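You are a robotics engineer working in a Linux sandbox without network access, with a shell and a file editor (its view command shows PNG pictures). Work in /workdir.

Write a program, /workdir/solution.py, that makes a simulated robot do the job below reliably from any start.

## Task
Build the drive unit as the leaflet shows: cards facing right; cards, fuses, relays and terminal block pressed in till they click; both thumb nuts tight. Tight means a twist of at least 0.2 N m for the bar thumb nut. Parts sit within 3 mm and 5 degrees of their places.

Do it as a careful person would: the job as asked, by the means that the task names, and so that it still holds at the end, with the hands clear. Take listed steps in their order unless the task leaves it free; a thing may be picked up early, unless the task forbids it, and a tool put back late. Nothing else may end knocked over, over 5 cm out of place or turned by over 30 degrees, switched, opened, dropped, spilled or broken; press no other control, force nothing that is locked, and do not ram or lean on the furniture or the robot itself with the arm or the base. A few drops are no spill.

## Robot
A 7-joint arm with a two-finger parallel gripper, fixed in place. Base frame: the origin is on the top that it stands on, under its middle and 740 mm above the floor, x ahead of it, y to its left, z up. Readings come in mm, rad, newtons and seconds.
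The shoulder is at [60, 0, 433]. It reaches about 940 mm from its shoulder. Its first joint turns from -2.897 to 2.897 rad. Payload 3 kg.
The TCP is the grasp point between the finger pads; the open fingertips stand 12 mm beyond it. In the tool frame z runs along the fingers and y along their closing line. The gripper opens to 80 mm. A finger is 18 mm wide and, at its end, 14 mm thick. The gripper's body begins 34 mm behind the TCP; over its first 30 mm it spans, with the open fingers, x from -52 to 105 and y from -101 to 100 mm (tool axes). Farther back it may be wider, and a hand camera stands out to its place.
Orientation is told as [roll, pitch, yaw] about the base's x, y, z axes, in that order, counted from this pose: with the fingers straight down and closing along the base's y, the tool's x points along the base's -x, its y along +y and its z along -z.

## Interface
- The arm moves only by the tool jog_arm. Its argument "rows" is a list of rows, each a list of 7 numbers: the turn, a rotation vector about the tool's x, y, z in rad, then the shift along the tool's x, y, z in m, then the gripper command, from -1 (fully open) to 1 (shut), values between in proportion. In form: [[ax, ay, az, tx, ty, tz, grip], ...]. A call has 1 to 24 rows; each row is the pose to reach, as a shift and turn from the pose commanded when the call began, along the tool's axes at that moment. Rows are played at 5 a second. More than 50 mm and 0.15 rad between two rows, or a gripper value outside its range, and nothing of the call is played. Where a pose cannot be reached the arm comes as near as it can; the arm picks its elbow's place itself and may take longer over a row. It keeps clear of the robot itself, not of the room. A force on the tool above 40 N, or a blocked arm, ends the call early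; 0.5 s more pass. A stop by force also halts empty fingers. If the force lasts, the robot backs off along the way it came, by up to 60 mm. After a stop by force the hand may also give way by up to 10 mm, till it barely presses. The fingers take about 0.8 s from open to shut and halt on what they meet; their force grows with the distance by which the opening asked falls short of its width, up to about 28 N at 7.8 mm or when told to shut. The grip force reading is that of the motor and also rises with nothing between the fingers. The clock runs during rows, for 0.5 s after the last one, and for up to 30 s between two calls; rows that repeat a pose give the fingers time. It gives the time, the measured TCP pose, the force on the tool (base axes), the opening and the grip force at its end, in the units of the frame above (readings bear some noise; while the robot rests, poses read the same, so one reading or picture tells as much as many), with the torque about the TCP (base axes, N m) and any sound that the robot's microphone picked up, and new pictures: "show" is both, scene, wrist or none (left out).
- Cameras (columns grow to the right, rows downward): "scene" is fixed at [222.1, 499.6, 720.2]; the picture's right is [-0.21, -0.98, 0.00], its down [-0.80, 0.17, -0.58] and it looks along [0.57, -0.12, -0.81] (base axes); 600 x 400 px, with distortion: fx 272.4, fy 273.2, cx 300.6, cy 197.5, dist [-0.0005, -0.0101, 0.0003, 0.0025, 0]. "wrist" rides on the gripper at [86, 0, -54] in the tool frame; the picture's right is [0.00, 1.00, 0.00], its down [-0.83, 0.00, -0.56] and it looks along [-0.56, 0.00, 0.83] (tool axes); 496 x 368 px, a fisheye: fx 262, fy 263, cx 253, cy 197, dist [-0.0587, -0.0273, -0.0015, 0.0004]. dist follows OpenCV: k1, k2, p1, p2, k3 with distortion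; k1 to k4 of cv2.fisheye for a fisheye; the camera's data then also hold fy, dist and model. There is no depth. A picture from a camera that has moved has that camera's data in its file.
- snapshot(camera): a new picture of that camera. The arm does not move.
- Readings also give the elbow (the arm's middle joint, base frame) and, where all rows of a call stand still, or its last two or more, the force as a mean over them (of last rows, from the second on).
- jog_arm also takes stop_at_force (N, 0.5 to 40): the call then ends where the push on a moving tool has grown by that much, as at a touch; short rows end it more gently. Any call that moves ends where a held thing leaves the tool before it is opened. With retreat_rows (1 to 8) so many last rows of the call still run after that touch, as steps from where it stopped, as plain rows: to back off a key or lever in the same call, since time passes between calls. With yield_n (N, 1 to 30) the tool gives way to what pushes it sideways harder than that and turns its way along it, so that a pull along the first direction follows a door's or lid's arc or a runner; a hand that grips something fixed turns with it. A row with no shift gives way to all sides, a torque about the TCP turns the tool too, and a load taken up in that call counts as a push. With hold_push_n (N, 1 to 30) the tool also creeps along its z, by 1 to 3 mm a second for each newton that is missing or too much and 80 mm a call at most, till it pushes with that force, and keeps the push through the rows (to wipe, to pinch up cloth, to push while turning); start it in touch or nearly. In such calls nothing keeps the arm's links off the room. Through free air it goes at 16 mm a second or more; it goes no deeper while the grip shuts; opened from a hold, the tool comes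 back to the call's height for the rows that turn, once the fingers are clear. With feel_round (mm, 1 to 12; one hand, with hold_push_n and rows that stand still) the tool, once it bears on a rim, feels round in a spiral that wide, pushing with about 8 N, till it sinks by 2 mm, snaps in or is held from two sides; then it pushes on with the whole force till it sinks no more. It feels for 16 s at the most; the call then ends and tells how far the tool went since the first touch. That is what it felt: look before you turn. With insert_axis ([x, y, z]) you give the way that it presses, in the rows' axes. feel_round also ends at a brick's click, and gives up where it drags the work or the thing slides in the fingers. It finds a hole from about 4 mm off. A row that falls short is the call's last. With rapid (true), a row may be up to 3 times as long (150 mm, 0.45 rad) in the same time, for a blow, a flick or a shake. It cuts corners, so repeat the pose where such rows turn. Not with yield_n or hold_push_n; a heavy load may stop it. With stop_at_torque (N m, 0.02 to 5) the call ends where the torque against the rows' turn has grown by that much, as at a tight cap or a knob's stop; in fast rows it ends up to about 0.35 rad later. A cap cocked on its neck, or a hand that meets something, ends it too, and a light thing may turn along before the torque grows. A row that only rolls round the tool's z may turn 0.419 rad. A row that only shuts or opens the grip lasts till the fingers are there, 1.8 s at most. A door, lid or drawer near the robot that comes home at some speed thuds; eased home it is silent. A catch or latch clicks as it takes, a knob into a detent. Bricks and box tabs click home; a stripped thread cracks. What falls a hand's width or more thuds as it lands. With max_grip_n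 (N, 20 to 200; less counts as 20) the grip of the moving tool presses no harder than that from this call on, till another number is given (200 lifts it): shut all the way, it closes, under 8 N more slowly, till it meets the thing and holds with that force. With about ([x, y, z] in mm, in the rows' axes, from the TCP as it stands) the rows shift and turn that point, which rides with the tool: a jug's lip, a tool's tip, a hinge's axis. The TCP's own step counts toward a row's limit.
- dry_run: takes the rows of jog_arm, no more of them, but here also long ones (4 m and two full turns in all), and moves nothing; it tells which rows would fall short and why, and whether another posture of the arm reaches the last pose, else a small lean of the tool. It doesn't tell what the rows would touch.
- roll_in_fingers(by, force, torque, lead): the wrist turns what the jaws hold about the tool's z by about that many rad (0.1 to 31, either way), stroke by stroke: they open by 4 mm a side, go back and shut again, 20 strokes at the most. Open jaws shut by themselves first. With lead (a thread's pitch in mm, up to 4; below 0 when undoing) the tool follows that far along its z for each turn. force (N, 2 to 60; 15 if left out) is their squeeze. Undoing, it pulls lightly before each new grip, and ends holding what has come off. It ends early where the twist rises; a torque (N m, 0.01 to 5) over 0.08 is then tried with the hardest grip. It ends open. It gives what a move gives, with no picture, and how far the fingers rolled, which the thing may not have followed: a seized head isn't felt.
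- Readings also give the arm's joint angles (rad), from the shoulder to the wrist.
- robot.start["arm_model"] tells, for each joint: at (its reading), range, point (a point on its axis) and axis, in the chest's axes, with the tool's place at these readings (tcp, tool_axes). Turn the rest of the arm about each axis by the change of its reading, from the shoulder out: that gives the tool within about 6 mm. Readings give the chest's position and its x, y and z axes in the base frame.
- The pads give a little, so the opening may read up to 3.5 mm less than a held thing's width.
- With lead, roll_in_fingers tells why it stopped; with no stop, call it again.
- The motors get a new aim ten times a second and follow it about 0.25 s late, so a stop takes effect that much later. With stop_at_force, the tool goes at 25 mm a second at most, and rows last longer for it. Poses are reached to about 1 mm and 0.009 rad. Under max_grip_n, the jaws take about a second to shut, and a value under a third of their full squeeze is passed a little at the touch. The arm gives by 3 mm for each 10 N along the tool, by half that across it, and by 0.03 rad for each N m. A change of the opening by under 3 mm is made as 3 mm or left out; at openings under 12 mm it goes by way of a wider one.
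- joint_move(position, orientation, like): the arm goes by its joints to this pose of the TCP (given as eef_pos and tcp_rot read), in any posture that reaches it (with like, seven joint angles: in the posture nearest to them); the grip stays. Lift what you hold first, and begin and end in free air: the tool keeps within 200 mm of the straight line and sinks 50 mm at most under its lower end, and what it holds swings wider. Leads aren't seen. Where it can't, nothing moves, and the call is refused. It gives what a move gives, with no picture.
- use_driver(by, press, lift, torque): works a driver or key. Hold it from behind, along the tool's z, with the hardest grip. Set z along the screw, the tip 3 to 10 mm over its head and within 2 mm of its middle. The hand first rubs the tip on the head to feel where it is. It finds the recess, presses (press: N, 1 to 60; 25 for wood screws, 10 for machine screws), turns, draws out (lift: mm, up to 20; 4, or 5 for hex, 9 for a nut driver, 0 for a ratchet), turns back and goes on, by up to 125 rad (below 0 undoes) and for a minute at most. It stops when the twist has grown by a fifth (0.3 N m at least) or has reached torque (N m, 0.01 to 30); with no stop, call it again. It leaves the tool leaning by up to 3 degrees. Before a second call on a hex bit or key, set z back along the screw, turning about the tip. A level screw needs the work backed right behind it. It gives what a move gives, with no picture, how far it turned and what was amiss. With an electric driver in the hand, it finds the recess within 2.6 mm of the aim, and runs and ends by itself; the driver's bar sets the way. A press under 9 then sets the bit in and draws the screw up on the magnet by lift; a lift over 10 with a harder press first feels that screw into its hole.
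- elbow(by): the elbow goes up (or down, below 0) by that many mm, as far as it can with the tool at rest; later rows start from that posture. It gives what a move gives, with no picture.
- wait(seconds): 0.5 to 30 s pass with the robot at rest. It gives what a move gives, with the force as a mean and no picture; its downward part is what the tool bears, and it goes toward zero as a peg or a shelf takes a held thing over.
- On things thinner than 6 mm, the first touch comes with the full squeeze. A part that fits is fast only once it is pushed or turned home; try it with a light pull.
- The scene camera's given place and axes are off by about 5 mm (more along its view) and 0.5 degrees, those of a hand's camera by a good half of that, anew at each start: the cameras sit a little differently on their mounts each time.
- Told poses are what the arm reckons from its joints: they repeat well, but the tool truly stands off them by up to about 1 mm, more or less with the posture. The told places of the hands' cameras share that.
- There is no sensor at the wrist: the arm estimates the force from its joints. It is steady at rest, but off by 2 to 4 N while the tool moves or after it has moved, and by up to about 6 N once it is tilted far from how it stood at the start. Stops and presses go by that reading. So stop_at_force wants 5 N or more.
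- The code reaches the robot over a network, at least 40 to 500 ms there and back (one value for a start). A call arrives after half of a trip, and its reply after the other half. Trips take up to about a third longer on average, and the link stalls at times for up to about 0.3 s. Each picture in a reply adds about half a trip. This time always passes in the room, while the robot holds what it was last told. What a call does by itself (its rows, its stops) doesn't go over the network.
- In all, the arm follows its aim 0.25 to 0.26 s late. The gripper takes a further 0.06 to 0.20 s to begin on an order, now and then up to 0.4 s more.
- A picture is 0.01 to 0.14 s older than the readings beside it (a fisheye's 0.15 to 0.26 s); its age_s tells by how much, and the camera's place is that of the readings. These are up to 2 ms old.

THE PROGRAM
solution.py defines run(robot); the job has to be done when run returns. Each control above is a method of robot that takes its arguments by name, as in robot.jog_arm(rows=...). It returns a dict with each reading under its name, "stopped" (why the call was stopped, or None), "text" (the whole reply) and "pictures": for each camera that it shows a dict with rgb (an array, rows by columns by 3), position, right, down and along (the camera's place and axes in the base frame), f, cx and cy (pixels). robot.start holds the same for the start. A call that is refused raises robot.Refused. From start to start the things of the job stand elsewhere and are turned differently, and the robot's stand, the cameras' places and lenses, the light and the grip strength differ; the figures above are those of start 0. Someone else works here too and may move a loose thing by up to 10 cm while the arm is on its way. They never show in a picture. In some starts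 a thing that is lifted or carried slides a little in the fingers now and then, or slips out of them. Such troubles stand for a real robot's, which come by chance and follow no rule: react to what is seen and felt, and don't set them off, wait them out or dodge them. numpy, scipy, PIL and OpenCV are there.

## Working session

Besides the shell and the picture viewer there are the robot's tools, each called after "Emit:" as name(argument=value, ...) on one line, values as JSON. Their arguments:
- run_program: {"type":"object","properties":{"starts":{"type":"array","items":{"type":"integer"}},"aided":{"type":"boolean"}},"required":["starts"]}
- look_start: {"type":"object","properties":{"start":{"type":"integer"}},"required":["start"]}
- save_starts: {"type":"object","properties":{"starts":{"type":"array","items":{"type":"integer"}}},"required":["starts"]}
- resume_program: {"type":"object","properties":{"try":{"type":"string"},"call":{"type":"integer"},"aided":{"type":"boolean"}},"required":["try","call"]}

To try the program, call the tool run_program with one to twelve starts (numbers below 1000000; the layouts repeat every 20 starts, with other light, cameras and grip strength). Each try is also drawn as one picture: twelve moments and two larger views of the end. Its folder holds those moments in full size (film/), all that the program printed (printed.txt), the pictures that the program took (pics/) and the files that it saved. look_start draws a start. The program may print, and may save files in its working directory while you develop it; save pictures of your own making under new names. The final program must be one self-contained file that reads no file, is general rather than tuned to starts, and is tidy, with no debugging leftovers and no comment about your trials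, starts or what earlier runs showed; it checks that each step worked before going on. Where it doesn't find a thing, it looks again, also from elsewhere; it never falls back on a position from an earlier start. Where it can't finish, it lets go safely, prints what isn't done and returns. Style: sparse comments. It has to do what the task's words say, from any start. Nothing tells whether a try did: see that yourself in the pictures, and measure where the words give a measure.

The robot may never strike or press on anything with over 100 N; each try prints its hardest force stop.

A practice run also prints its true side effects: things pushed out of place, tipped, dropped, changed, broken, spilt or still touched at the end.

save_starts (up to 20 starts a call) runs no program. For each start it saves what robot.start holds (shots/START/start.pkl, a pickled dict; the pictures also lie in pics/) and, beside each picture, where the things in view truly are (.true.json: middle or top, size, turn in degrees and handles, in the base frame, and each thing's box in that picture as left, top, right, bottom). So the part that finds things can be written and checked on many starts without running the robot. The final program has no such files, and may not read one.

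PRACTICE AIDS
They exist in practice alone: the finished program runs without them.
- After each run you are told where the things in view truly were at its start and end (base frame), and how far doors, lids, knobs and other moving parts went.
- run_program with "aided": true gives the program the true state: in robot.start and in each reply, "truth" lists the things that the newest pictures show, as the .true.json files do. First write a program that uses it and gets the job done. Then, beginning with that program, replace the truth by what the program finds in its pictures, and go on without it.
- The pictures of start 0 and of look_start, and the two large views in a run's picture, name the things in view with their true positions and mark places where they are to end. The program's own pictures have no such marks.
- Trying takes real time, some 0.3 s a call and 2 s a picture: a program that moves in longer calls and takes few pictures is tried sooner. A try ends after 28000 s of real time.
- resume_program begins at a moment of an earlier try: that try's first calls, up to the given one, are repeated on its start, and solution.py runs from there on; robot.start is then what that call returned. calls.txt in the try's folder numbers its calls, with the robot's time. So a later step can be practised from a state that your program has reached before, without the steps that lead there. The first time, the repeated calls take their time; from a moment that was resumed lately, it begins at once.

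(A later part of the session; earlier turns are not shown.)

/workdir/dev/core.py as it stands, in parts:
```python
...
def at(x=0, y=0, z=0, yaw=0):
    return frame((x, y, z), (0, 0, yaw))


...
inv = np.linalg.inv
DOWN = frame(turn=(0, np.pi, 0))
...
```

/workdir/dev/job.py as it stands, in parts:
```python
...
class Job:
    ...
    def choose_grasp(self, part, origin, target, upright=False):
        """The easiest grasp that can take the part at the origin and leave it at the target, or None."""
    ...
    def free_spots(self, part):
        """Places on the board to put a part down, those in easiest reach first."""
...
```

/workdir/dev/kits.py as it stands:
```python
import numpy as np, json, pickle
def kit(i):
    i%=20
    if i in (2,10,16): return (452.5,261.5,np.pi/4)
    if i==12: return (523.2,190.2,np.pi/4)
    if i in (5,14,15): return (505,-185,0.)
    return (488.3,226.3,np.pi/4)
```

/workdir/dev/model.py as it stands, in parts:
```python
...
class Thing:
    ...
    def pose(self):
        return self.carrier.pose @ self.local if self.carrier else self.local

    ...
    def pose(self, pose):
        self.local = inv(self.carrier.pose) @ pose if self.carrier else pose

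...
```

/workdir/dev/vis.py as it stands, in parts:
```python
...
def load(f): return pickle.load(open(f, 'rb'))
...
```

```bash
cd /workdir/dev; cat job.py devwrap.py build.py lib.py ed.py
```

```text
# ---------------------------------------------------------------- the job

ON_BOARD = (4, 4, .1, .002, .002, .12)
IN_HOLDER = (2, 4, .1, .02, .02, .04)
SHIFTED = (2, 2, .5, .003, .003, .02)


class Job:
    def __init__(self, robot):
        self.arm = Arm(robot)
        self.lenses = {camera: Lens(picture) for camera, picture in robot.start['pictures'].items()}
        self.mount = np.eye(4)
        self.board = Thing('kit board', board_solids(), None, at())
        self.chassis = Thing('chassis', chassis_solids(), self.board, at())
        self.leaflet = Thing('leaflet', BEHIND_BOARD, self.board, at())
        self.parts = [Part(kind, self.board, home, seat) for kind, home, seat in LEAFLET]
        self.things = [self.board, self.chassis, *self.parts]
        self.grasp = self.grip_doubt = None

    def others(self, thing):
        return [other for other in self.things if other is not thing]

    def relief(self, without=None):
        return Relief(self.board, self.others(without) + [self.leaflet])

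    def route(self, relief, start, goal, part=None, grasp=None):
        points = hand_points(round(self.arm.width))[::5]
        if part:
            points = np.vstack([points, apply(inv(grasp.pose), part.hull)])
        return relief.route(start, goal, points)

    def go(self, goal):
        held = next((part for part in self.parts if part.carrier is self.arm), None)
        self.arm.follow(self.route(self.relief(held), self.arm.pose, goal, held, self.grasp))

    # ------------------------------------------------------------ looking

    def look(self):
        picture = self.arm.stay(show='wrist')['pictures']['wrist']
        return View(picture, self.lenses['wrist'], self.mount, Thing('hand', hand_mask(self.arm.width), None, self.arm.pose))

    def likeness(self, thing, view):
        """How well a thing's colours show where it should be, and how much of it is in sight."""
        gain, shown = Evidence(view, self.others(thing)).weigh(thing.pose[None], *surface([thing]))
        return gain[0] / max(shown[0], 1), shown[0]

    def confirm(self, part, view, spread=None):
        """Refines a part's pose; False, with the pose as it was, if the picture does not show it there."""
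        before = part.local
        fit(view, self.things, [Doubt(part, spread or (IN_HOLDER if part.kind.rest == 'holder' else ON_BOARD))], (4, 2, 1))
        if self.likeness(part, view)[0] > 0:
            return True
        part.local = before
        return False

    def find_kit(self):
        cloud = surface(self.things, ('board', 'deck', 'yellow'))
        evidence = [Evidence(View(self.arm.reply['pictures']['scene'], self.lenses['scene']), [])]
        self.arm.shift((0, 0, max(340 - self.arm.pose[2, 3], 0)))
        for bearing in (None, 0, .8, -.8, 1.6, -1.6):
            if bearing is None:
                guess, _ = search(evidence, cloud, scatter((350, 0, 0), 600, 30000), (50, 50, 0, 0, 0, .3))
                bearing = np.arctan2(guess[1, 3], guess[0, 3])
            self.arm.follow([at(yaw=bearing) @ at(420, 0, 340) @ DOWN])
            view = self.look()
            evidence.append(Evidence(view, []))
            self.board.pose, _ = search(evidence, cloud, scatter((350, 0, 0), 600, 30000), (50, 50, 0, 0, 0, .3))
            fit(view, self.things, [Doubt(self.board, (20, 20, 2, .005, .005, .1))], (4, 4, 2))
            gain, shown = evidence[-1].weigh(self.board.pose[None], *surface([self.board, self.chassis]))
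            if gain[0] > .3 * shown[0] > 15:
                return
        raise Trouble('the kit was not found')

    def calibrate(self):
        """Finds how the wrist camera sits on the hand from views of the chassis from several sides."""
        sightings = []
        for x, y, yaw in ((0, -60, 90), (60, -10, 0), (0, 40, -90), (-100, 0, 0)):
            with contextlib.suppress(Trouble):
                self.go(self.chassis.pose @ at(x, y, 170, np.radians(yaw)) @ DOWN)
                view = self.look()
                self.chassis.local = at()
                H = fit(view, self.things, [Doubt(self.chassis, (8, 8, 5, .02, .02, .05))], (4, 2, 1))
                sightings.append((view.camera, self.chassis.pose, H))
        if len(sightings) < 3:
            raise Trouble('the chassis could not be looked at')
        level = self.board.pose
        level = at(*level[:2, 3], 0, np.arctan2(level[1, 0], level[0, 0]))
        H = np.diag(np.array([3, 3, 3, .005, .005, .005, 20, 20, .3, .001, .001, .1]) ** -2)
        g = np.zeros(12)
        for camera, pose, information in sightings:
            J = np.c_[-adjoint(inv(pose) @ camera), np.eye(6)]
            weight = inv(inv(information) + np.diag(np.square([.3, .3, .3, .001, .001, .001])))
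            H, g = H + J.T @ weight @ J, g + J.T @ weight @ twist_of(inv(level) @ pose)
        mount, chassis = np.linalg.solve(H, g).reshape(2, 6)
        self.mount = moved(mount)
        self.board.pose, self.chassis.local = level @ moved(chassis), at()

    def hunt(self, part):
        """Finds a part that is not where it was expected."""
        relief, cloud, last = self.relief(part), surface([part]), part.pose
        feet = part.hull[part.hull[:, 2] < 1]

        def settle(poses):
            cells, z = relief.cells(feet @ poses[:, :3, :3].transpose(0, 2, 1) + poses[:, None, :3, 3])
            poses[:, 2, 3] += np.median(relief.heights[cells] - z, axis=1)
            return poses, 0

        evidence = []
        for x, y in ((-60, 0), (-60, -70), (-130, 0), (40, 0), (-60, 70)):
            with contextlib.suppress(Trouble):
                spot = apply(inv(self.board.pose), last[:3, 3])[:2] + (x, y)
                self.go(self.board.pose @ at(*np.clip(spot, (-180, -150), (230, 100)), 230) @ DOWN)
                view = self.look()
                evidence.append(Evidence(view, self.others(part)))
                part.pose, _ = search(evidence, cloud, scatter(last[:3, 3], 140, 40000), (6, 6, 0, 0, 0, .4), settle)
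                if (inv(last) @ part.pose)[0, 0] < 0 and part.kind.rest != 'holder':
                    part.pose = part.pose @ at(yaw=np.pi)
                if self.confirm(part, view):
                    return
        part.pose = last
        raise Trouble('it was not found')

    # ------------------------------------------------------------ taking

    def choose_grasp(self, part, origin, target, upright=False):
        """The easiest grasp that can take the part at the origin and leave it at the target, or None."""
        relief, options = self.relief(part), []
        for grasp in grasps(part.kind):
            ends = origin @ grasp.pose, target @ grasp.pose
            if max(end[2, 2] for end in ends) < -.5 and not (upright and grasp.pose[2, 2] > -.999):
                room = min(relief.room(ends[0], grasp.width + 10), relief.room(ends[1], grasp.width + 6))
                if room > 0:
                    options.append((grasp, grasp.cost + 6 / room, [raised(end, z) for end in ends for z in (0, 55)]))
        if not options:
            return None
        margins = self.arm.postures([pose for *_, poses in options for pose in poses])[1].reshape(-1, 4).min(1)
        costs = [cost + 12 * max(.3 - margin, 0) for (_, cost, _), margin in zip(options, margins)]
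        for k in [k for k in np.argsort(costs) if margins[k] > 0][:12]:
            grasp, _, (source, _, goal, _) = options[k]
            self.arm.jaws(grasp.width + 10)
            if self.arm.can_follow(self.route(relief, self.arm.pose, source)[::2] + [source]
                                   + self.route(relief, source, goal, part, grasp)):
                return grasp
        return None

    def pick(self, part, grasp):
        planned = part.pose
        for height in (60, 22):
            goal = raised(part.pose @ grasp.pose, height)
            self.go(goal) if height > 30 else self.arm.gently(goal)
            if not self.confirm(part, self.look()):
                self.hunt(part)
            if part.distance(planned) > 8:
                raise Trouble('it has moved')
        goal = part.pose @ grasp.pose
        self.arm.settle(raised(goal, 22), 1.8)
        self.arm.gently(raised(goal, .3))
        self.arm.settle(goal, .7)
        self.arm.jaws(0)
        if abs(self.arm.width + 1 - grasp.width) > 3:
            raise Trouble('the fingers did not close on it')
        part.hand_to(self.arm)
        part.local = moved(twist_of(part.local @ grasp.pose) * (1, 0, 1, 0, 1, 0)) @ inv(grasp.pose)
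        self.grasp = grasp
        self.grip_doubt = Doubt(part, (.5, 1.2, 4, .015, .04, .015), self.arm.pose)
        self.arm.gently(raised(self.arm.pose, 20), 15)

    # ------------------------------------------------------------ placing

    def align(self, part, base, place, entry):
        """Brings the held part to just over its place, by what the camera sees of both."""
        feet = part.hull[part.hull[:, 2] < 1]

        def over(height):
            return base.pose @ place @ at(z=height) @ inv(part.local)

        self.go(over(entry + 28))
        self.arm.gently(over(entry + 12))
        for attempt in range(5):
            aimed = over(entry + 3)
            fit(self.look(), self.things, [Doubt(base, SHIFTED), self.grip_doubt], (2, 1) if attempt else (4, 2, 1))
            held = apply(part.local, feet)
            self.arm.settle(over(entry + 3), .5 if attempt else 1.8, held)
            if attempt and abs(apply(over(entry + 3), held) - apply(aimed, held))[:, :2].max() < .8:
                return

    def lower(self, part, base, place, entry, force):
        """Lowers the held part in short steps till it clicks or bears `force`; returns the height left."""
        seat, rest = base.pose @ place, self.arm.push
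        self.arm.clicked = False
        for _ in range(70):
            height, load = (inv(seat) @ part.pose)[2, 3], self.arm.push - rest
            if load > (12 if self.arm.clicked else force) or height < -5:
                break
            step = 1.5 if load > 8 else 2 if height > entry - 3 else np.clip(height / 3, 2, 7)
            aim = self.arm.toward(seat @ at(z=height) @ inv(part.local)) if load < 5 else self.arm.pose
            self.arm.follow([frame(-step * seat[:3, 2]) @ aim])
        self.arm.shift(max(load - 2, 0) * .3 * seat[:3, 2])
        return height

    def let_go(self, part, base, place):
        self.arm.jaws(self.grasp.width + 6)
        part.carrier, part.local = base, place
        self.arm.gently(raised(self.arm.pose, 25), 15)

    def set_down(self, part, spot):
        self.align(part, self.board, spot, 14 if part.kind.rest == 'holder' else 4)
        if self.lower(part, self.board, spot, 14, 7) > 4:
            raise Trouble('it did not go down')
        self.let_go(part, self.board, spot)

    def insert(self, part):
        kind = part.kind
        self.align(part, self.chassis, part.seat, kind.entry)
        height = self.lower(part, self.chassis, part.seat, kind.entry, 32 if kind.clicks else 9)
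        if kind is NUT:
            self.screw(part)
        elif not (self.arm.clicked if kind.clicks else height < 2.5):
            raise Trouble('it did not go home')
        self.let_go(part, self.chassis, part.seat)
        if not self.confirm(part, self.look(), (1, 1, 3, .03, .03, .03)) or part.distance(self.chassis.pose @ part.seat) > 4:
            print('DOUBT')
        part.local = part.seat

    def screw(self, nut):
        for _ in range(4):
            reply = self.arm.call('roll_in_fingers', by=31, force=15, torque=.4, lead=1)
            print(reply['text'][-600:], {k: v for k, v in reply.items() if k not in ('text', 'pictures', 'truth')}, [t for t in reply.get('truth', []) if 'nut' in t['name']])

    def free_spots(self, part):
        """Places on the board to put a part down, those in easiest reach first."""
        spots = [peer.home for peer in self.parts if peer.kind.rest == part.kind.rest]
        if part.kind.rest == 'floor':
            spots = [at(x, y, FLOOR) for x in range(195, 330, 40) for y in range(-60, 110, 40)]
        loose = [other for other in self.parts if other is not part and other.carrier is self.board]
        spots = [spot for spot in spots if all(np.linalg.norm((other.local - spot)[:2, 3]) > 45 for other in loose)]
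        return sorted(spots, key=lambda spot: abs(np.linalg.norm((self.board.pose @ spot)[:2, 3]) - 550))

    def fetch(self, part):
        """Gets the part into the hand in a grasp that suits its seat, setting it down on the way if need be."""
        seat, upright = self.chassis.pose @ part.seat, part.kind is NUT
        grasp = self.choose_grasp(part, part.pose, seat, upright)
        for spot in [] if grasp else self.free_spots(part):
            if self.choose_grasp(part, self.board.pose @ spot, seat, upright):
                first = self.choose_grasp(part, part.pose, self.board.pose @ spot)
                if first:
                    self.pick(part, first)
                    self.set_down(part, spot)
                    grasp = self.choose_grasp(part, part.pose, seat, upright)
                    break
        if not grasp:
            raise Trouble('no grasp was found')
        self.pick(part, grasp)

    def recover(self, part):
        """Gets the hand clear after trouble, with the part if it is still held."""
        self.arm.stay()
        if part.carrier is self.arm and abs(self.arm.width + 1 - self.grasp.width) > 3:
            part.carrier, part.local = self.board, part.home
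        if part.carrier is not self.arm:
            self.arm.jaws(max(self.arm.width + 6, self.arm.opening))
        self.arm.gently(raised(self.arm.pose, 30), 20)

    def install(self, part):
        for _ in range(5):
            try:
                if part.carrier is not self.arm:
                    self.fetch(part)
                return self.insert(part)
            except Trouble as trouble:
                print(f'{part.name}: {trouble}')
                with contextlib.suppress(Trouble):
                    self.recover(part)
        raise Trouble(f'the {part.name} could not be fitted')

    def withdraw(self):
        self.go(self.chassis.pose @ at(0, -20, 190) @ DOWN)
        self.arm.straighten()


def run(robot):
    job = Job(robot)
    try:
        job.find_kit()
        job.calibrate()
        for part in job.parts:
            job.install(part)
            job.withdraw()
    except Trouble as trouble:
        print(f'Stopped: {trouble}.')


# ================================================================ DEV ONLY
import pickle, time as _time, os, sys, traceback
np.set_printoptions(suppress=True, precision=2, linewidth=250); _U = np.array([1, 1, 1, 1e3, 1e3, 1e3])
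_skip = ('time', 'eef_pos', 'tcp_rot', 'ft_force', 'ft_torque', 'grip_width', 'finger_force', 'joint angles', 'elbow', 'chest position', 'chest axes', "joints allow a turn about the tool's z of", 'mean force')
class _Spy:
    def __init__(s, robot): s._r = robot; s.Refused = robot.Refused; s.start = robot.start; s.n = 0; s.job = None; s.t0 = _time.time(); s.views = 0
    def __getattr__(s, name):
        def f(**kw):
            s.n += 1; t = _time.time()
            try: r = getattr(s._r, name)(**kw)
            except s.Refused as e: print(s.n, name, 'REFUSED', e); raise
            if name == 'dry_run': print(s.n, 'dry', r['text'][:200].replace('\n', '|'), f'{_time.time()-t:.1f}s'); return r
            j = s.job; K = inv(j.chassis.pose); who = [x.name for x in traceback.extract_stack()[:-1] if x.name in vars(Job)]
            extra = '|'.join(l for l in r['text'].split('\n') if l.split(':')[0] not in _skip and 'picture' not in l and 'stops so far' not in l)
            held = [p for p in j.parts if p.carrier is j.arm]; old = j.arm.reply; j.arm.reply = r
            where = ('seat', (twist_of(inv(j.chassis.pose @ held[0].seat) @ held[0].pose) * _U).round(1)) if held else ('tcp', apply(K, r['eef_pos']).round(1))
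            print(s.n, f"{r['time']:.0f}s", '.'.join(who[-2:]), name[:4] if name != 'jog_arm' else len(kw['rows']), *where, 'F', (K[:3, :3] @ r['ft_force']).round(1), 'w', r['grip_width'],
                  *(['q', np.round(r['joint angles'], 1)] if who and who[-1] in ('go', 'withdraw') else []), *(['T', np.round(r['ft_torque'], 2)] if 'screw' in who else []), extra[:330], flush=True)
            j.arm.reply = old
            return r
        return f
def _state(j): return dict(mount=j.mount, things=[('arm' if t.carrier is j.arm else j.things.index(t.carrier) if t.carrier else None, t.local) for t in j.things], opening=j.arm.opening)
_look, _fit, _like, _choose = Job.look, fit, Job.likeness, Job.choose_grasp
def look(j):
    v = _look(j); s = j.arm.robot; r = j.arm.reply
    pickle.dump(dict(pic=r['pictures']['wrist'], r={k: x for k, x in r.items() if k != 'pictures'}, state=_state(j), who=[x.name for x in traceback.extract_stack() if x.name in vars(Job)]), open(f'v{s.n:04d}.pkl', 'wb')); return v
def fit(view, things, doubts, scales):
    t = _time.time(); H = _fit(view, things, doubts, scales)
    print('   fit', *[f'{d.thing.name} {(d.shift * _U).round(1)}' for d in doubts], f'{_time.time()-t:.1f}s'); return H
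def likeness(j, thing, view, *a):
    r = _like(j, thing, view, *a); print('   like', thing.name, np.round(r, 2)); return r
def choose(j, part, *a, **k):
    g = _choose(j, part, *a, **k); print('   grasp', g and (Rotation.from_matrix((g.pose @ inv(DOWN))[:3, :3]).as_euler('ZXY', degrees=True).round(), g.pose[:3, 3].round(1), g.width)); return g
Job.look, Job.likeness, Job.choose_grasp = look, likeness, choose
_init, _install, _find, _cal = Job.__init__, Job.install, Job.find_kit, Job.calibrate
def init(j, robot):
    _init(j, robot); robot.job = j
def find(j):
    if not RESUME: return _find(j)
    st = pickle.load(open(RESUME, 'rb')); j.mount = st['mount']; j.arm.opening = st['opening']; j.arm.robot.n = st['n']
    for t, (c, l) in zip(j.things, st['things']): t.carrier, t.local = (None if c is None else j.things[c]), l
def cal(j):
    if not RESUME: _cal(j); print('MOUNT', twist_of(j.mount) * _U, 'board', twist_of(j.board.pose))
def install(j, part):
    k = j.parts.index(part); s = j.arm.robot
    if part.carrier is j.chassis or ONLY and k not in ONLY: part.skipped = True; return
    pickle.dump(dict(_state(j), n=s.n), open(f'state{k}.pkl', 'wb'))
    print(f'=== part {k} {part.name} call {s.n} real {_time.time()-s.t0:.0f}s cpu {_time.process_time():.0f}s')
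    j.arm.robot.skip = False
    return _install(j, part)
_withdraw = Job.withdraw
def withdraw(j):
    if j.arm.robot.__dict__.get('last') != j.arm.robot.n: _withdraw(j)
    j.arm.robot.last = j.arm.robot.n
Job.__init__, Job.install, Job.find_kit, Job.calibrate, Job.withdraw = init, install, find, cal, withdraw
_run = run
def run(robot):
    s = _Spy(robot)
    if RESUME: s.start = dict(pickle.load(open(os.path.dirname(RESUME) + '/start.pkl', 'rb')), **{k: v for k, v in robot.start.items() if k not in ('pictures', 'arm_model')}); s.last = pickle.load(open(RESUME, 'rb'))['n']
    pickle.dump(s.start, open('start.pkl', 'wb'))
    _run(s); print(f'END real {_time.time()-s.t0:.0f}s cpu {_time.process_time():.0f}s')
import sys,os
D=os.path.dirname(os.path.abspath(__file__))
a=dict(x.split('=') for x in sys.argv[1:] if '=' in x)
s=''.join(open(f'{D}/{f}.py').read() for f in ('core','model','eyes','arm','plan','job'))
s=''.join(l for l in s.splitlines(True) if 'compare.last' not in l)
if 'final' not in sys.argv:
    s+=f"\n\nONLY = {a.get('only','None')}\nRESUME = {('/workdir/runs/'+a['resume'] if 'resume' in a else None)!r}\n"+open(f'{D}/devwrap.py').read()
    if 'extra' in a: s+=open(f"{D}/{a['extra']}").read()
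compile(s,'solution.py','exec'); open(f'{D}/../solution.py','w').write(s); print(len(s.splitlines()),'lines')
import os,pickle,time
D=os.path.dirname(os.path.abspath(__file__))
from scipy.linalg import block_diag
for f in ('core','model','eyes','arm','plan','job'):
    if os.path.exists(f'{D}/{f}.py'): exec(compile(open(f'{D}/{f}.py').read(),f'{f}.py','exec'))
from vis import load,save,gam
from kits import kit
np.set_printoptions(suppress=True,precision=2,linewidth=200); U=np.array([1,1,1,1e3,1e3,1e3])
def toolpose(r):
    T=frame(r['eef_pos']); T[:3,:3]=Rotation.from_euler('xyz',r['tcp_rot']).as_matrix()@DOWN[:3,:3]; return T
def world(i):
    x,y,a=kit(i); b=Thing('board',board_solids(),None,at(x,y,0,a)); c=Thing('chassis',chassis_solids(),b,at()); return [b,c]+[Part(k,b,h,s) for k,h,s in LEAFLET]
L0={}
def view(f,mount=np.eye(4)):
    d=load(f); l=L0.setdefault(d['pic']['f'],Lens(d['pic'])); return View(d['pic'],l,mount,Thing('hand',hand_mask(d['r']['grip_width']),None,toolpose(d['r'])))
def show(v,things,z=3,box=(0,0,496,368),plain=False):
    box=np.clip(np.array(box).astype(int),0,v.lens.shape[::-1]*2); dep,lab,_=render(v.lens,v.bodies(things),1,box)
    im=cv2.resize(gam(v.rgb[box[1]:box[3],box[0]:box[2]],.7),None,fx=z,fy=z,interpolation=cv2.INTER_CUBIC)
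    if plain: return im
    for ax in (0,1):
        vv,u=np.nonzero(np.diff(lab,axis=1-ax)); k=(u+vv)%2==0; u,vv=u[k],vv[k]
        im[np.clip(((vv+.5+.5*ax)*z/2).astype(int),0,im.shape[0]-1),np.clip(((u+.5+.5*(1-ax))*z/2).astype(int),0,im.shape[1]-1)]=(255,0,255)
    return im
def rec(f):
    """view and things as the run believed them when the picture was taken"""
    d=load(f); st=d['state']; v=view(f,st['mount']); T=world(0)
    for t,(c,l) in zip(T,st['things']): t.carrier,t.local=(v.hand if c=='arm' else None if c is None else T[c]),l
    return v,T
def around(v,p,w=80,h=80):
    c=v.lens.project(apply(inv(v.camera)@p.pose,p.hull.mean(0))); c=np.clip(c,(w,h),(496-w,368-h)); return np.r_[c-(w,h),c+(w,h)].round()
def sub(f,*pairs):
    s=open(f).read()
    for a,b in zip(pairs[::2],pairs[1::2]):
        assert a in s,(f,a)
        s=s.replace(a,b)
    open(f,'w').write(s)
def cut(f,a,b,new):
    s=open(f).read(); i=s.index(a); j=s.index(b,i) if b else len(s); open(f,'w').write(s[:i]+new+s[j:])
```

Emit:
resume_program(try="013_start1", call=296, aided=true)

```text
start 1: the program ran to its end; ended at 367 s after 15 calls; force stops 0; side effects: none; picture: runs/014_start1/film.png
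truly, at the start (base frame, mm): smoothing capacitor middle [571.0, 434.0, 32.0], turned 45.0 degrees; cooling fan middle [624.0, 487.0, 33.0], turned 45.0 degrees; card clamp bar middle [576.0, 139.0, 20.0], turned 45.0 degrees; cartridge fuse middle [705.0, 292.0, 21.0], turned 45.0 degrees; cartridge fuse middle [751.0, 338.0, 21.0], turned 45.0 degrees; brake relay middle [659.0, 331.0, 26.0], turned 45.0 degrees; brake relay middle [701.0, 373.0, 26.0], turned 45.0 degrees; terminal block middle [627.0, 391.0, 20.0], turned 45.0 degrees; processor card middle [225.0, 45.0, 44.0], turned 45.0 degrees; axis driver card middle [264.0, 84.0, 44.0], turned 45.0 degrees; axis driver card middle [301.0, 121.0, 44.0], turned 45.0 degrees; axis driver card middle [308.0, -34.0, 44.0], turned 45.0 degrees; axis driver card middle [345.0, 3.0, 44.0], turned 45.0 degrees; axis driver card middle [382.0, 40.0, 44.0], turned 45.0 degrees; bar thumb nut middle [744.0, 416.0, 16.0], turned 45.0 degrees; bar thumb nut middle [698.0, 462.0, 16.0], turned 45.0 degrees
truly, at the end (base frame, mm): smoothing capacitor middle [571.0, 434.0, 32.0], turned 45.0 degrees; cooling fan middle [624.0, 487.0, 33.0], turned 45.0 degrees; card clamp bar middle [448.0, 213.0, 96.0], turned 45.0 degrees; cartridge fuse middle [705.0, 292.0, 21.0], turned 45.0 degrees; cartridge fuse middle [751.0, 338.0, 21.0], turned 45.0 degrees; brake relay middle [659.0, 331.0, 26.0], turned 45.0 degrees; brake relay middle [701.0, 373.0, 26.0], turned 45.0 degrees; terminal block middle [627.0, 391.0, 20.0], turned 45.0 degrees; processor card middle [225.0, 45.0, 44.0], turned 45.0 degrees; axis driver card middle [264.0, 84.0, 44.0], turned 45.0 degrees; axis driver card middle [301.0, 121.0, 44.0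], turned 45.0 degrees; axis driver card middle [309.0, -34.0, 44.0], turned 45.0 degrees; axis driver card middle [345.0, 3.0, 44.0], turned 45.0 degrees; axis driver card middle [382.0, 40.0, 44.0], turned 45.0 degrees; bar thumb nut middle [744.0, 416.0, 16.0], turned 45.0 degrees; bar thumb nut middle [698.0, 462.0, 16.0], turned 45.0 degrees
=== part 14 thumb nut call 296 real 0s cpu 0s
   grasp None
   grasp None
thumb nut: no grasp was found
297 347s install.recover 1 tcp [ -0.2 -19.7 190. ] F [ 0.8  0.3 -1.1] w 27.5 
298 348s install.recover 1 tcp [ -0.2 -19.7 190. ] F [ 0.8  0.3 -1.1] w 33.4 
299 350s install.recover 4 tcp [  0.2 -20.  220.4] F [ 0.6 -0.9  0.4] w 33.4 
   grasp None
   grasp None
thumb nut: no grasp was found
300 352s install.recover 1 tcp [  0.1 -20.1 220.2] F [ 0.5 -0.9  0.3] w 33.4 
301 353s install.recover 1 tcp [  0.1 -20.  220.2] F [ 0.6 -0.7  0.3] w 39.5 
302 355s install.recover 4 tcp [ -0.2 -19.9 250. ] F [ 0.2 -0.8 -1.5] w 39.5 
   grasp None
   grasp None
thumb nut: no grasp was found
303 356s install.recover 1 tcp [ -0.2 -19.9 249.9] F [ 0.2 -0.8 -1.5] w 39.5 
304 357s install.recover 1 tcp [ -0.2 -19.9 249.8] F [ 0.2 -0.8 -1.6] w 45.4 
305 359s install.recover 4 tcp [ -0.1 -20.  279.9] F [ 0.3 -0.7 -0.9] w 45.4 
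   grasp None
   grasp None
thumb nut: no grasp was found
306 360s install.recover 1 tcp [ -0.2 -20.  279.7] F [ 0.3 -0.8 -0.8] w 45.4 
307 361s install.recover 1 tcp [ -0.3 -19.9 280.1] F [ 0.9 -0.6 -0.3] w 51.5 
308 363s install.recover 4 tcp [ -0.5 -19.9 309.3] F [-0.  -1.8 -0.7] w 51.5 
   grasp None
   grasp None
thumb nut: no grasp was found
309 364s install.recover 1 tcp [ -0.3 -19.9 309.5] F [-0.1 -1.8 -0.8] w 51.5 
310 365s install.recover 1 tcp [ -0.3 -19.9 310.6] F [-0.1 -2.  -1.3] w 57.4 
311 367s install.recover 4 tcp [  0.  -19.9 340.3] F [ 0.9 -0.4 -0.3] w 57.4 
Stopped: the thumb nut could not be fitted.
END real 11s cpu 1s
```

View /workdir/runs/014_start1/film.png

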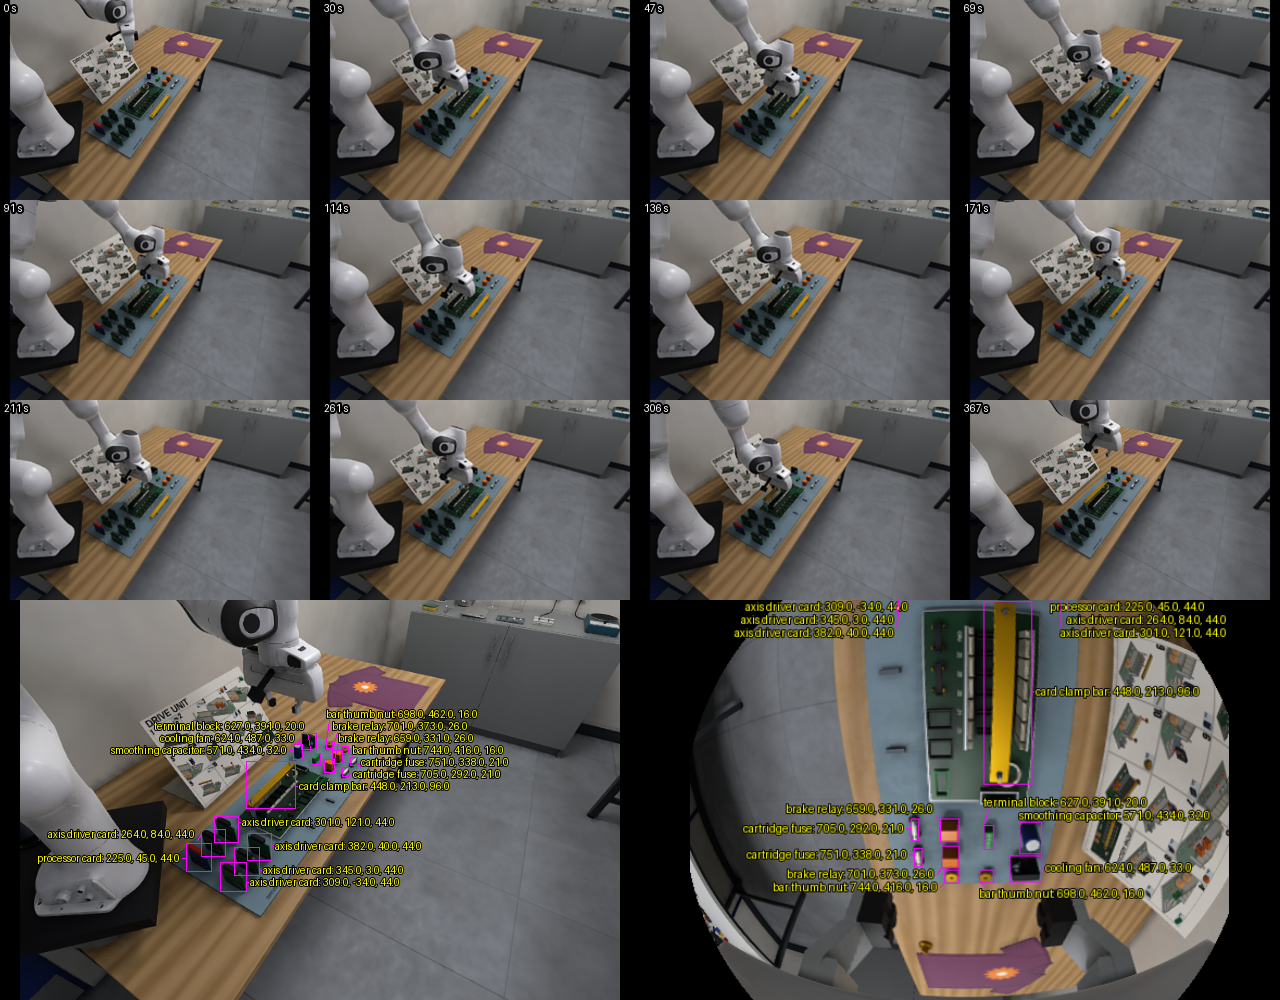

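```bash
cd /workdir/dev; cat q3.py; cat vis.py | head -30; grep -n "grasp" ../runs/013_start1/printed.txt | tail -20 | cut -c1-160
```

```text
from lib import *
class R: pass
for i in (2,0,5,12):
    rb=R(); rb.start=load(f'../shots/{i}/start.pkl'); arm=Arm(rb); T=world(i); b,c=T[:2]
    zone=Thing('z',BEHIND_BOARD,b,at())
    for p in T[2:]:
        t=time.time(); rel=Relief(b,[x for x in T if x is not p]+[zone]); goal=c.pose@p.seat; opts=[]
        for g in grasps(p.kind):
            a,d=p.pose@g.pose,goal@g.pose
            if max(a[2,2],d[2,2])>-.5: continue
            r=min(rel.room(a,g.width+10),rel.room(d,g.width+6))
            if r>0: opts.append((g,r,[a,raised(a,60),d,raised(d,60)]))
        q,m=arm.postures([x for o in opts for x in o[2]]); m=m.reshape(-1,4).min(1)
        res=sorted([(g.cost+6/r+12*max(.3-mm,0),r,g.width,Rotation.from_matrix((g.pose@inv(DOWN))[:3,:3]).as_euler('ZXY',degrees=True).round(),round(mm,2)) for (g,r,_),mm in zip(opts,m) if mm>0],key=lambda o:o[0])
        print(i,p.name[:6],len(opts),len(res),*[f'{o[0]:.1f} r{o[1]} w{o[2]} {o[3]} m{o[4]} |' for o in res[:2]],round(time.time()-t,1))
        p.pose=goal
import numpy as np, cv2, pickle, glob, json
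def project(pic, P):
    P = np.asarray(P, float)
    d = P - np.asarray(pic['position'])
    x, y, z = d @ np.asarray(pic['right']), d @ np.asarray(pic['down']), d @ np.asarray(pic['along'])
    k = pic['dist']
    if pic['model'] == 'fisheye':
        r = np.hypot(x, y) + 1e-9; t = np.arctan2(r, z); t2 = t * t
        s = t * (1 + t2 * (k[0] + t2 * (k[1] + t2 * (k[2] + t2 * k[3])))) / r
        u, v = x * s, y * s
        bad = t > 1.25
    else:
        bad = z < 1e-3; z = np.maximum(z, 1e-3)
        a, b = x / z, y / z; r2 = a * a + b * b
        s = 1 + r2 * (k[0] + r2 * (k[1] + r2 * k[4]))
        u = a * s + 2 * k[2] * a * b + k[3] * (r2 + 2 * a * a); v = b * s + k[2] * (r2 + 2 * b * b) + 2 * k[3] * a * b
        bad |= r2 > 3
    out = np.stack([pic['f'] * u + pic['cx'], pic['fy'] * v + pic['cy']], -1)
    out[bad] = -1000
    return out
def sample(pic, P, interp=cv2.INTER_CUBIC):
    uv = project(pic, P).astype(np.float32)
    return cv2.remap(pic['rgb'], uv[..., 0], uv[..., 1], interp)
def plane(o, ex, ey, xs, ys):
    X, Y = np.meshgrid(xs, ys)
    return np.asarray(o, float) + X[..., None] * np.asarray(ex) + Y[..., None] * np.asarray(ey)
def pinhole(pic, f=600, w=1200, h=900, up=False):
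    s = -1 if up else 1
    return sample(pic, plane(np.array(pic['position']) + f * np.array(pic['along']), s*np.array(pic['right']), s*np.array(pic['down']), np.arange(w) - w / 2, np.arange(h) - h / 2))
def save(name, rgb): cv2.imwrite(f'/workdir/pics/{name}.png', np.ascontiguousarray(rgb[..., ::-1]))
501:   grasp None
502:613 723s fetch.choose_grasp 1 tcp [312.4 -46.9  75. ] F [ 1.2  0.2 -0.7] w 34.1 stops so far: 1, the hardest at 40 N
504:   grasp (array([180.,   0.,  15.]), array([-1.6,  0. , 16.8]), 25)
553:   grasp None
554:656 772s fetch.choose_grasp 1 tcp [312.5 -46.4  44.6] F [1.7 0.8 0. ] w 35.0 stops so far: 1, the hardest at 40 N
556:   grasp (array([180.,   0.,  15.]), array([-1.6,  0. , 16.8]), 25)
606:   grasp None
607:700 823s fetch.choose_grasp 1 tcp [313.5 -46.8  46.3] F [ 1.2 -1.1  1.3] w 34.7 stops so far: 1, the hardest at 40 N
609:   grasp (array([180.,   0.,  15.]), array([-1.6,  0. , 16.8]), 25)
660:thumb nut: no grasp was found
664:   grasp None
665:748 879s fetch.choose_grasp 1 tcp [310.8 -45.9  73.6] F [1.5 0.3 0.6] w 34.1 stops so far: 1, the hardest at 40 N
667:   grasp (array([180.,   0.,  15.]), array([-1.6,  0. , 16.8]), 25)
707:   grasp None
708:783 920s fetch.choose_grasp 1 tcp [311.2 -47.   45.7] F [ 1.9 -0.8  0.5] w 34.7 stops so far: 1, the hardest at 40 N
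710:   grasp (array([180.,   0.,  15.]), array([-1.6,  0. , 16.8]), 25)
760:   grasp None
761:827 970s fetch.choose_grasp 1 tcp [311.6 -46.   44.6] F [ 1.1 -0.9 -0.2] w 34.7 stops so far: 1, the hardest at 40 N
763:   grasp (array([180.,   0.,  15.]), array([-1.6,  0. , 16.8]), 25)
805:thumb nut: no grasp was found
```

```bash
cd /workdir/dev; export OMP_NUM_THREADS=1 OPENBLAS_NUM_THREADS=1; cat > q7.py <<'E'
from lib import *
class R:
    def dry_run(s,rows): return {'text':'every row is in reach'}
    def jog_arm(s,**k): return dict(s.start,text='',stopped=None)
for i in (0,2,5,12):
    rb=R(); rb.start=load(f'../shots/{i}/start.pkl'); j=Job(rb); x,y,a=kit(i); j.board.pose=at(x,y,0,a)
    for p in j.parts[:14]: p.carrier,p.local=j.chassis,p.seat
    for p in j.parts[14:]:
        seat=j.chassis.pose@p.seat; t=time.time()
        e=lambda g:g and Rotation.from_matrix((g.pose@inv(DOWN))[:3,:3]).as_euler('ZXY',degrees=True).round()
        print(i,'direct',e(j.choose_grasp(p,p.pose,seat,True)),'any',e(j.choose_grasp(p,p.pose,seat)))
        for spot in j.free_spots(p)[:3]:
            print('  ',spot[:2,3],e(j.choose_grasp(p,j.board.pose@spot,seat,True)),e(j.choose_grasp(p,p.pose,j.board.pose@spot)),round(time.time()-t,1))
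        p.carrier,p.local=j.chassis,p.seat
E
python q7.py
```

```text
0 direct None any [ -0.   0. -10.]
   [195. 100.] [90.  0.  0.] None 2.0
   [195.  60.] [60.  0.  0.] None 3.0
   [195.  20.] [150.   0.   0.] None 3.9
0 direct None any [150.   0.  15.]
   [195. 100.] [90.  0.  0.] [-120.    0.   15.] 2.0
   [195.  60.] [-0.  0.  0.] [-180.    0.    5.] 2.9
   [195.  20.] [-0.  0.  0.] [ 30.   0. -10.] 3.8
2 direct None any [ 30.   0. -10.]
   [195. 100.] [90.  0.  0.] [-120.    0.   22.] 2.0
   [195.  60.] [180.   0.   0.] [-180.    0.    5.] 3.0
   [195.  20.] [180.   0.   0.] [ 30.   0. -10.] 3.9
2 direct None any [ -0.   0. -10.]
   [195. 100.] [90.  0.  0.] [-120.    0.   15.] 2.0
   [195.  60.] [-0.  0.  0.] [-120.    0.   10.] 2.9
   [195.  20.] [-0.  0.  0.] [30.  0. -5.] 3.8
5 direct None any [ -0.   0. -10.]
   [195. 100.] [90.  0.  0.] None 2.0
   [195.  60.] [-120.    0.    0.] None 3.0
   [195.  20.] [-0.  0.  0.] [ 30.   0. -10.] 3.9
5 direct None any [-30.   0. -10.]
   [195. 100.] [90.  0.  0.] [-120.    0.   15.] 2.0
   [195.  60.] [-0.  0.  0.] [-120.    0.   10.] 3.0
   [195.  20.] [-0.  0.  0.] [30.  0. -5.] 3.9
12 direct None any [150.   0.  15.]
   [195. 100.] [90.  0.  0.] None 2.1
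   [195.  60.] [-0.  0.  0.] None 3.1
   [195.  20.] [-0.  0.  0.] None 4.1
12 direct None any [ -0.   0. -15.]
   [195. 100.] [90.  0.  0.] None 2.1
   [195.  60.] [-0.  0.  0.] None 3.1
   [195.  20.] [-0.  0.  0.] [ 30.   0. -10.] 4.1
```

```bash
cd /workdir/dev; python build.py
```

```text
1191 lines
```

Emit:
run_program(starts=[0,2], aided=true)

```text
start 0: the program ran to its end; ended at 143 s after 120 calls; force stops 0; side effects: drive fuse0 is still touched; picture: runs/015_start0/film.png
truly, at the start (base frame, mm): smoothing capacitor middle [571.0, 434.0, 32.0], turned 45.0 degrees; cooling fan middle [624.0, 487.0, 33.0], turned 45.0 degrees; card clamp bar middle [576.0, 139.0, 20.0], turned 45.0 degrees; cartridge fuse middle [705.0, 292.0, 21.0], turned 45.0 degrees; cartridge fuse middle [751.0, 338.0, 21.0], turned 45.0 degrees; brake relay middle [659.0, 331.0, 26.0], turned 45.0 degrees; brake relay middle [701.0, 373.0, 26.0], turned 45.0 degrees; terminal block middle [627.0, 391.0, 20.0], turned 45.0 degrees; processor card middle [225.0, 45.0, 44.0], turned 45.0 degrees; axis driver card middle [264.0, 84.0, 44.0], turned 45.0 degrees; axis driver card middle [301.0, 121.0, 44.0], turned 45.0 degrees; axis driver card middle [308.0, -34.0, 44.0], turned 45.0 degrees; axis driver card middle [345.0, 3.0, 44.0], turned 45.0 degrees; axis driver card middle [382.0, 40.0, 44.0], turned 45.0 degrees; bar thumb nut middle [744.0, 416.0, 16.0], turned 45.0 degrees; bar thumb nut middle [698.0, 462.0, 16.0], turned 45.0 degrees
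truly, at the end (base frame, mm): smoothing capacitor middle [571.0, 434.0, 32.0], turned 45.0 degrees; cooling fan middle [624.0, 487.0, 33.0], turned 45.0 degrees; card clamp bar middle [576.0, 139.0, 20.0], turned 45.0 degrees; cartridge fuse middle [455.0, 113.0, 59.0], turned 44.0 degrees; cartridge fuse middle [751.0, 338.0, 21.0], turned 45.0 degrees; brake relay middle [659.0, 331.0, 26.0], turned 45.0 degrees; brake relay middle [701.0, 374.0, 26.0], turned 45.0 degrees; terminal block middle [627.0, 391.0, 20.0], turned 45.0 degrees; processor card middle [225.0, 46.0, 44.0], turned 45.0 degrees; axis driver card middle [264.0, 84.0, 44.0], turned 45.0 degrees; axis driver card middle [301.0, 121.0, 44.0], turned 45.0 degrees; axis driver card middle [309.0, -34.0, 44.0], turned 45.0 degrees; axis driver card middle [346.0, 3.0, 44.0], turned 45.0 degrees; axis driver card middle [382.0, 40.0, 44.0], turned 45.0 degrees; bar thumb nut middle [744.0, 416.0, 16.0], turned 45.0 degrees; bar thumb nut middle [698.0, 462.0, 16.0], turned 45.0 degrees
-7.9  6.4 33.5] w 9.2 
96 120s insert.lower 1 seat [-0.  -0.  -1.9 -1.4  0.8  3.2] F [-1.8  2.1  7. ] w 9.2 
fuse: it did not go home
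97 121s install.recover 1 seat [-0.  -0.  -1.9 -1.4  0.8  0.2] F [-1.4  2.   7.1] w 9.2 
98 122s install.recover 3 seat [ 0.1  0.3 26.2  0.6  0.8 -2.9] F [ 0.4 -0.6 -1.6] w 9.2 
99 124s align.go 3 seat [ 0.7 -0.3 33.3  0.6  0.8 -2.9] F [-1.6 -0.8  0. ] w 9.2 q [ 0.5  0.6 -0.1  2.5  0.7  0.3 -1.1] 
100 125s insert.align 2 seat [-0.4  0.5 16.5 -4.3 -2.3  6.3] F [2.2 0.2 0.1] w 9.2 
101 126s look.look 1 seat [-0.4  0.7 16.6 -4.3 -2.3  6.3] F [2.1 0.3 0.2] w 9.2 
   fit chassis [ 0.2  0.   0.1  2.1 -0.9 -0.7] fuse [-0.6  0.8 -2.2  0.  42.   3.7] 0.6s
102 127s insert.align 1 seat [-0.8 -0.7  7.9  5.5 -2.5 -0.4] F [0.4 0.7 0.1] w 9.2 
103 128s look.look 1 seat [-0.7 -0.8  8.1  5.5 -2.5 -0.4] F [0.6 0.6 0.2] w 9.2 
   fit chassis [ 0.1  0.  -0.1 -2.6  2.   0.6] fuse [-0.6  1.1 -1.9  0.  40.4 -0.1] 0.5s
104 129s insert.align 1 seat [ 0.5 -0.7  8.   3.1  2.9 -4.6] F [-0.6  1.  -0.6] w 9.2 
105 130s insert.align 1 seat [-0.2  0.3  7.9  3.1  2.9 -4.6] F [ 0.   2.  -0.6] w 9.2 
106 131s insert.lower 1 seat [ 0.   0.2  6.   3.1  2.9 -4.6] F [0.4 1.  0.3] w 9.2 
107 132s insert.lower 1 seat [ 0.4 -0.2  3.5 -2.8 -2.2  0.6] F [ 0.2  0.9 -0.8] w 9.2 
108 132s insert.lower 1 seat [-0.1  0.2  2.4 -2.8 -2.2  0.6] F [2.1 2.8 1.5] w 9.2 
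109 133s insert.lower 1 seat [-0.2  0.4  0.9 -2.9 -1.2  0.6] F [1.1 1.8 2.9] w 9.2 
110 134s insert.lower 1 seat [-0.2  0.1 -0.9 -2.9 -1.2  0.6] F [0.5 2.5 5. ] w 9.2 
111 135s insert.lower 1 seat [-0.   0.4 -1.7 -2.8 -1.2  4.6] F [-0.2  3.2  7.9] w 9.2 
112 136s insert.lower 1 seat [-0.   0.4 -1.7 -2.8 -1.2  4.6] F [-3.   5.9 13.9] w 9.2 
113 136s insert.lower 1 seat [ 0.   0.3 -1.7 -2.8 -1.2  4.6] F [-3.7  6.3 17.2] w 9.2 
114 137s insert.lower 1 seat [-0.   0.3 -1.7 -2.9  0.8  4.6] F [-5.4  7.6 23.6] w 9.2 
115 138s insert.lower 1 seat [ 0.   0.3 -1.7 -2.8 -1.2  4.6] F [-6.2  8.2 26.5] w 9.2 
116 139s insert.lower 1 seat [ 0.   0.3 -1.7 -3.8 -1.2  4.7] F [-5.6  6.8 30.5] w 9.2 
117 140s insert.lower 1 seat [ 0.   0.3 -1.7 -3.8 -1.2  4.7] F [-6.7  7.6 34.2] w 9.2 
118 140s insert.lower 1 seat [ 0.   0.3 -1.7 -3.8 -1.2  4.7] F [-0.1  3.1  7.3] w 9.2 
fuse: it did not go home
119 141s install.recover 1 seat [ 0.   0.3 -1.7 -3.8 -1.2  4.7] F [-0.2  2.9  7.5] w 9.2 
120 143s install.recover 4 seat [ 0.  -0.5 26.3 -2.8 -2.2  0.6] F [ 1.9  0.1 -0.5] w 9.2 
Stopped: the fuse could not be fitted.
END real 150s cpu 14s

start 2: the program ran to its end; ended at 144 s after 107 calls; force stops 1, the hardest at 41 N; side effects: drive fuse0 is still touched; picture: runs/015_start2/film.png
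truly, at the start (base frame, mm): smoothing capacitor middle [535.0, 469.0, 32.0], turned 45.0 degrees; cooling fan middle [588.0, 522.0, 33.0], turned 45.0 degrees; card clamp bar middle [540.0, 174.0, 20.0], turned 45.0 degrees; cartridge fuse middle [670.0, 327.0, 21.0], turned 45.0 degrees; cartridge fuse middle [716.0, 373.0, 21.0], turned 45.0 degrees; brake relay middle [624.0, 366.0, 26.0], turned 45.0 degrees; brake relay middle [666.0, 409.0, 26.0], turned 45.0 degrees; terminal block middle [592.0, 426.0, 20.0], turned 45.0 degrees; processor card middle [189.0, 81.0, 44.0], turned 45.0 degrees; axis driver card middle [229.0, 120.0, 44.0], turned 45.0 degrees; axis driver card middle [265.0, 156.0, 44.0], turned 45.0 degrees; axis driver card middle [273.0, 2.0, 44.0], turned 45.0 degrees; axis driver card middle [310.0, 38.0, 44.0], turned 45.0 degrees; axis driver card middle [347.0, 75.0, 44.0], turned 45.0 degrees; bar thumb nut middle [709.0, 451.0, 16.0], turned 45.0 degrees; bar thumb nut middle [663.0, 497.0, 16.0], turned 45.0 degrees
truly, at the end (base frame, mm): smoothing capacitor middle [535.0, 469.0, 32.0], turned 45.0 degrees; cooling fan middle [588.0, 522.0, 33.0], turned 45.0 degrees; card clamp bar middle [540.0, 174.0, 20.0], turned 45.0 degrees; cartridge fuse middle [419.0, 148.0, 60.0], turned 44.0 degrees; brake relay middle [624.0, 366.0, 26.0], turned 45.0 degrees; brake relay middle [666.0, 409.0, 26.0], turned 45.0 degrees; terminal block middle [592.0, 427.0, 20.0], turned 45.0 degrees; processor card middle [190.0, 81.0, 44.0], turned 45.0 degrees; axis driver card middle [229.0, 120.0, 44.0], turned 45.0 degrees; axis driver card middle [266.0, 157.0, 44.0], turned 45.0 degrees; axis driver card middle [273.0, 2.0, 44.0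], turned 45.0 degrees; axis driver card middle [310.0, 38.0, 44.0], turned 45.0 degrees; axis driver card middle [347.0, 75.0, 44.0], turned 45.0 degrees; bar thumb nut middle [709.0, 451.0, 16.0], turned 45.0 degrees; bar thumb nut middle [663.0, 497.0, 16.0], turned 45.0 degrees; drive unit chassis middle [453.0, 262.0, 60.0], turned 45.0 degrees
3 23. ] w 9.0 
83 117s insert.lower 1 seat [-0.5 -0.3  1.6 -1.2 -1.   0.6] F [-9.   0.6 28.9] w 9.0 
84 118s insert.lower 1 seat [-0.4 -0.2  1.6 -0.2 -3.   0.5] F [-10.1   1.2  33. ] w 9.0 
85 119s insert.lower 1 seat [-0.4 -0.2  1.6 -0.2 -3.   0.5] F [-1.4 -2.1  7.1] w 9.0 
fuse: it did not go home
86 120s install.recover 1 seat [-0.4 -0.2  1.6 -0.2 -3.   0.5] F [-1.9 -2.2  7.1] w 9.0 
87 122s install.recover 4 seat [ 0.6  0.6 29.9  2.7  1.1 -1.7] F [-1.1 -0.2  1.5] w 8.8 
88 123s align.go 3 seat [-0.1 -0.1 33.5  2.8 -0.9 -3.7] F [-1.1 -0.1  1.7] w 8.8 q [ 0.7  0.6 -0.2  2.5  0.9  0.3 -1.1] 
89 124s insert.align 2 seat [ 0.   0.3 16.7 -6.2  1.  -3.1] F [-1.4 -0.7  2. ] w 8.8 
90 125s look.look 1 seat [-0.1  0.1 16.8 -6.2  1.  -3.1] F [-1.3 -0.7  2.1] w 8.8 
   fit chassis [ 0.1 -0.2  0.1  0.1 -1.6 -0.9] fuse [-0.8 -0.3 -2.5  0.  43.8 10.3] 0.7s
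91 127s insert.align 1 seat [ 0.2  0.1  7.7 -2.3 -1.9  7. ] F [-0.6 -0.3  1.8] w 8.8 
92 128s look.look 1 seat [ 0.4  0.   7.9 -2.3 -1.9  7. ] F [-0.5 -0.2  1.8] w 8.8 
   fit chassis [ 0.   0.2  0.2 -1.   1.3 -0. ] fuse [-0.7 -0.1 -2.1 -0.  38.1  2.5] 0.8s
93 130s insert.lower 1 seat [ 0.   0.1  5.8 -1.1 -8.9 -0.8] F [ 0.1 -0.5  1.2] w 8.8 
94 131s insert.lower 1 seat [ 0.1  0.1  4.3  3.9 -1.9 -2.1] F [ 0.3 -0.9  1.1] w 8.8 
95 132s insert.lower 1 seat [ 0.2  0.1  2.6  3.9 -1.9 -1.1] F [ 0.6 -0.4  2.3] w 8.8 
96 133s insert.lower 1 seat [ 0.   0.   0.8  5.8  0.1 -2.2] F [-0.3  0.3  4.9] w 8.8 
97 134s insert.lower 1 seat [ 0.1  0.1 -1.2 -0.1  0.1 -0.9] F [-0.4 -0.1  5.1] w 8.8 
98 134s insert.lower 1 seat [ 0.2  0.3 -1.7 -5.1 -4.   2.4] F [-1.6  1.3 10. ] w 8.8 
99 135s insert.lower 1 seat [ 0.2  0.3 -1.7 -4.1 -3.   4.3] F [-2.6  2.  13.5] w 8.8 
100 136s insert.lower 1 seat [ 0.2  0.3 -1.7 -4.1 -3.   4.3] F [-3.1  2.4 17. ] w 8.8 
101 137s insert.lower 1 seat [ 0.4  0.2 -1.7 -5.1 -4.   3.4] F [-4.4  3.2 22.9] w 8.8 
102 138s insert.lower 1 seat [ 0.4  0.2 -2.  -5.1 -4.   3.4] F [-4.7  3.9 25.4] w 9.0 
103 139s insert.lower 1 seat [ 0.5  0.1 -2.1 -5.1 -4.   3.4] F [-5.7  4.4 29.5] w 9.0 
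104 140s insert.lower 1 seat [ 0.5  0.1 -2.1 -5.1 -4.   3.4] F [-7.1  5.1 35.5] w 9.0 
105 141s insert.lower 1 seat [ 0.5  0.1 -2.1 -6.1 -3.   3.4] F [1.3 1.7 7.7] w 9.0 
fuse: it did not go home
106 142s install.recover 1 seat [ 0.5  0.1 -2.1 -6.1 -3.   3.4] F [1.5 1.8 7.4] w 9.0 
107 144s install.recover 3 seat [ 0.3  0.  26.7 -3.1 -2.  -0.7] F [-0.4 -0.1  1.1] w 8.8 
Stopped: the fuse could not be fitted.
END real 150s cpu 15s
```

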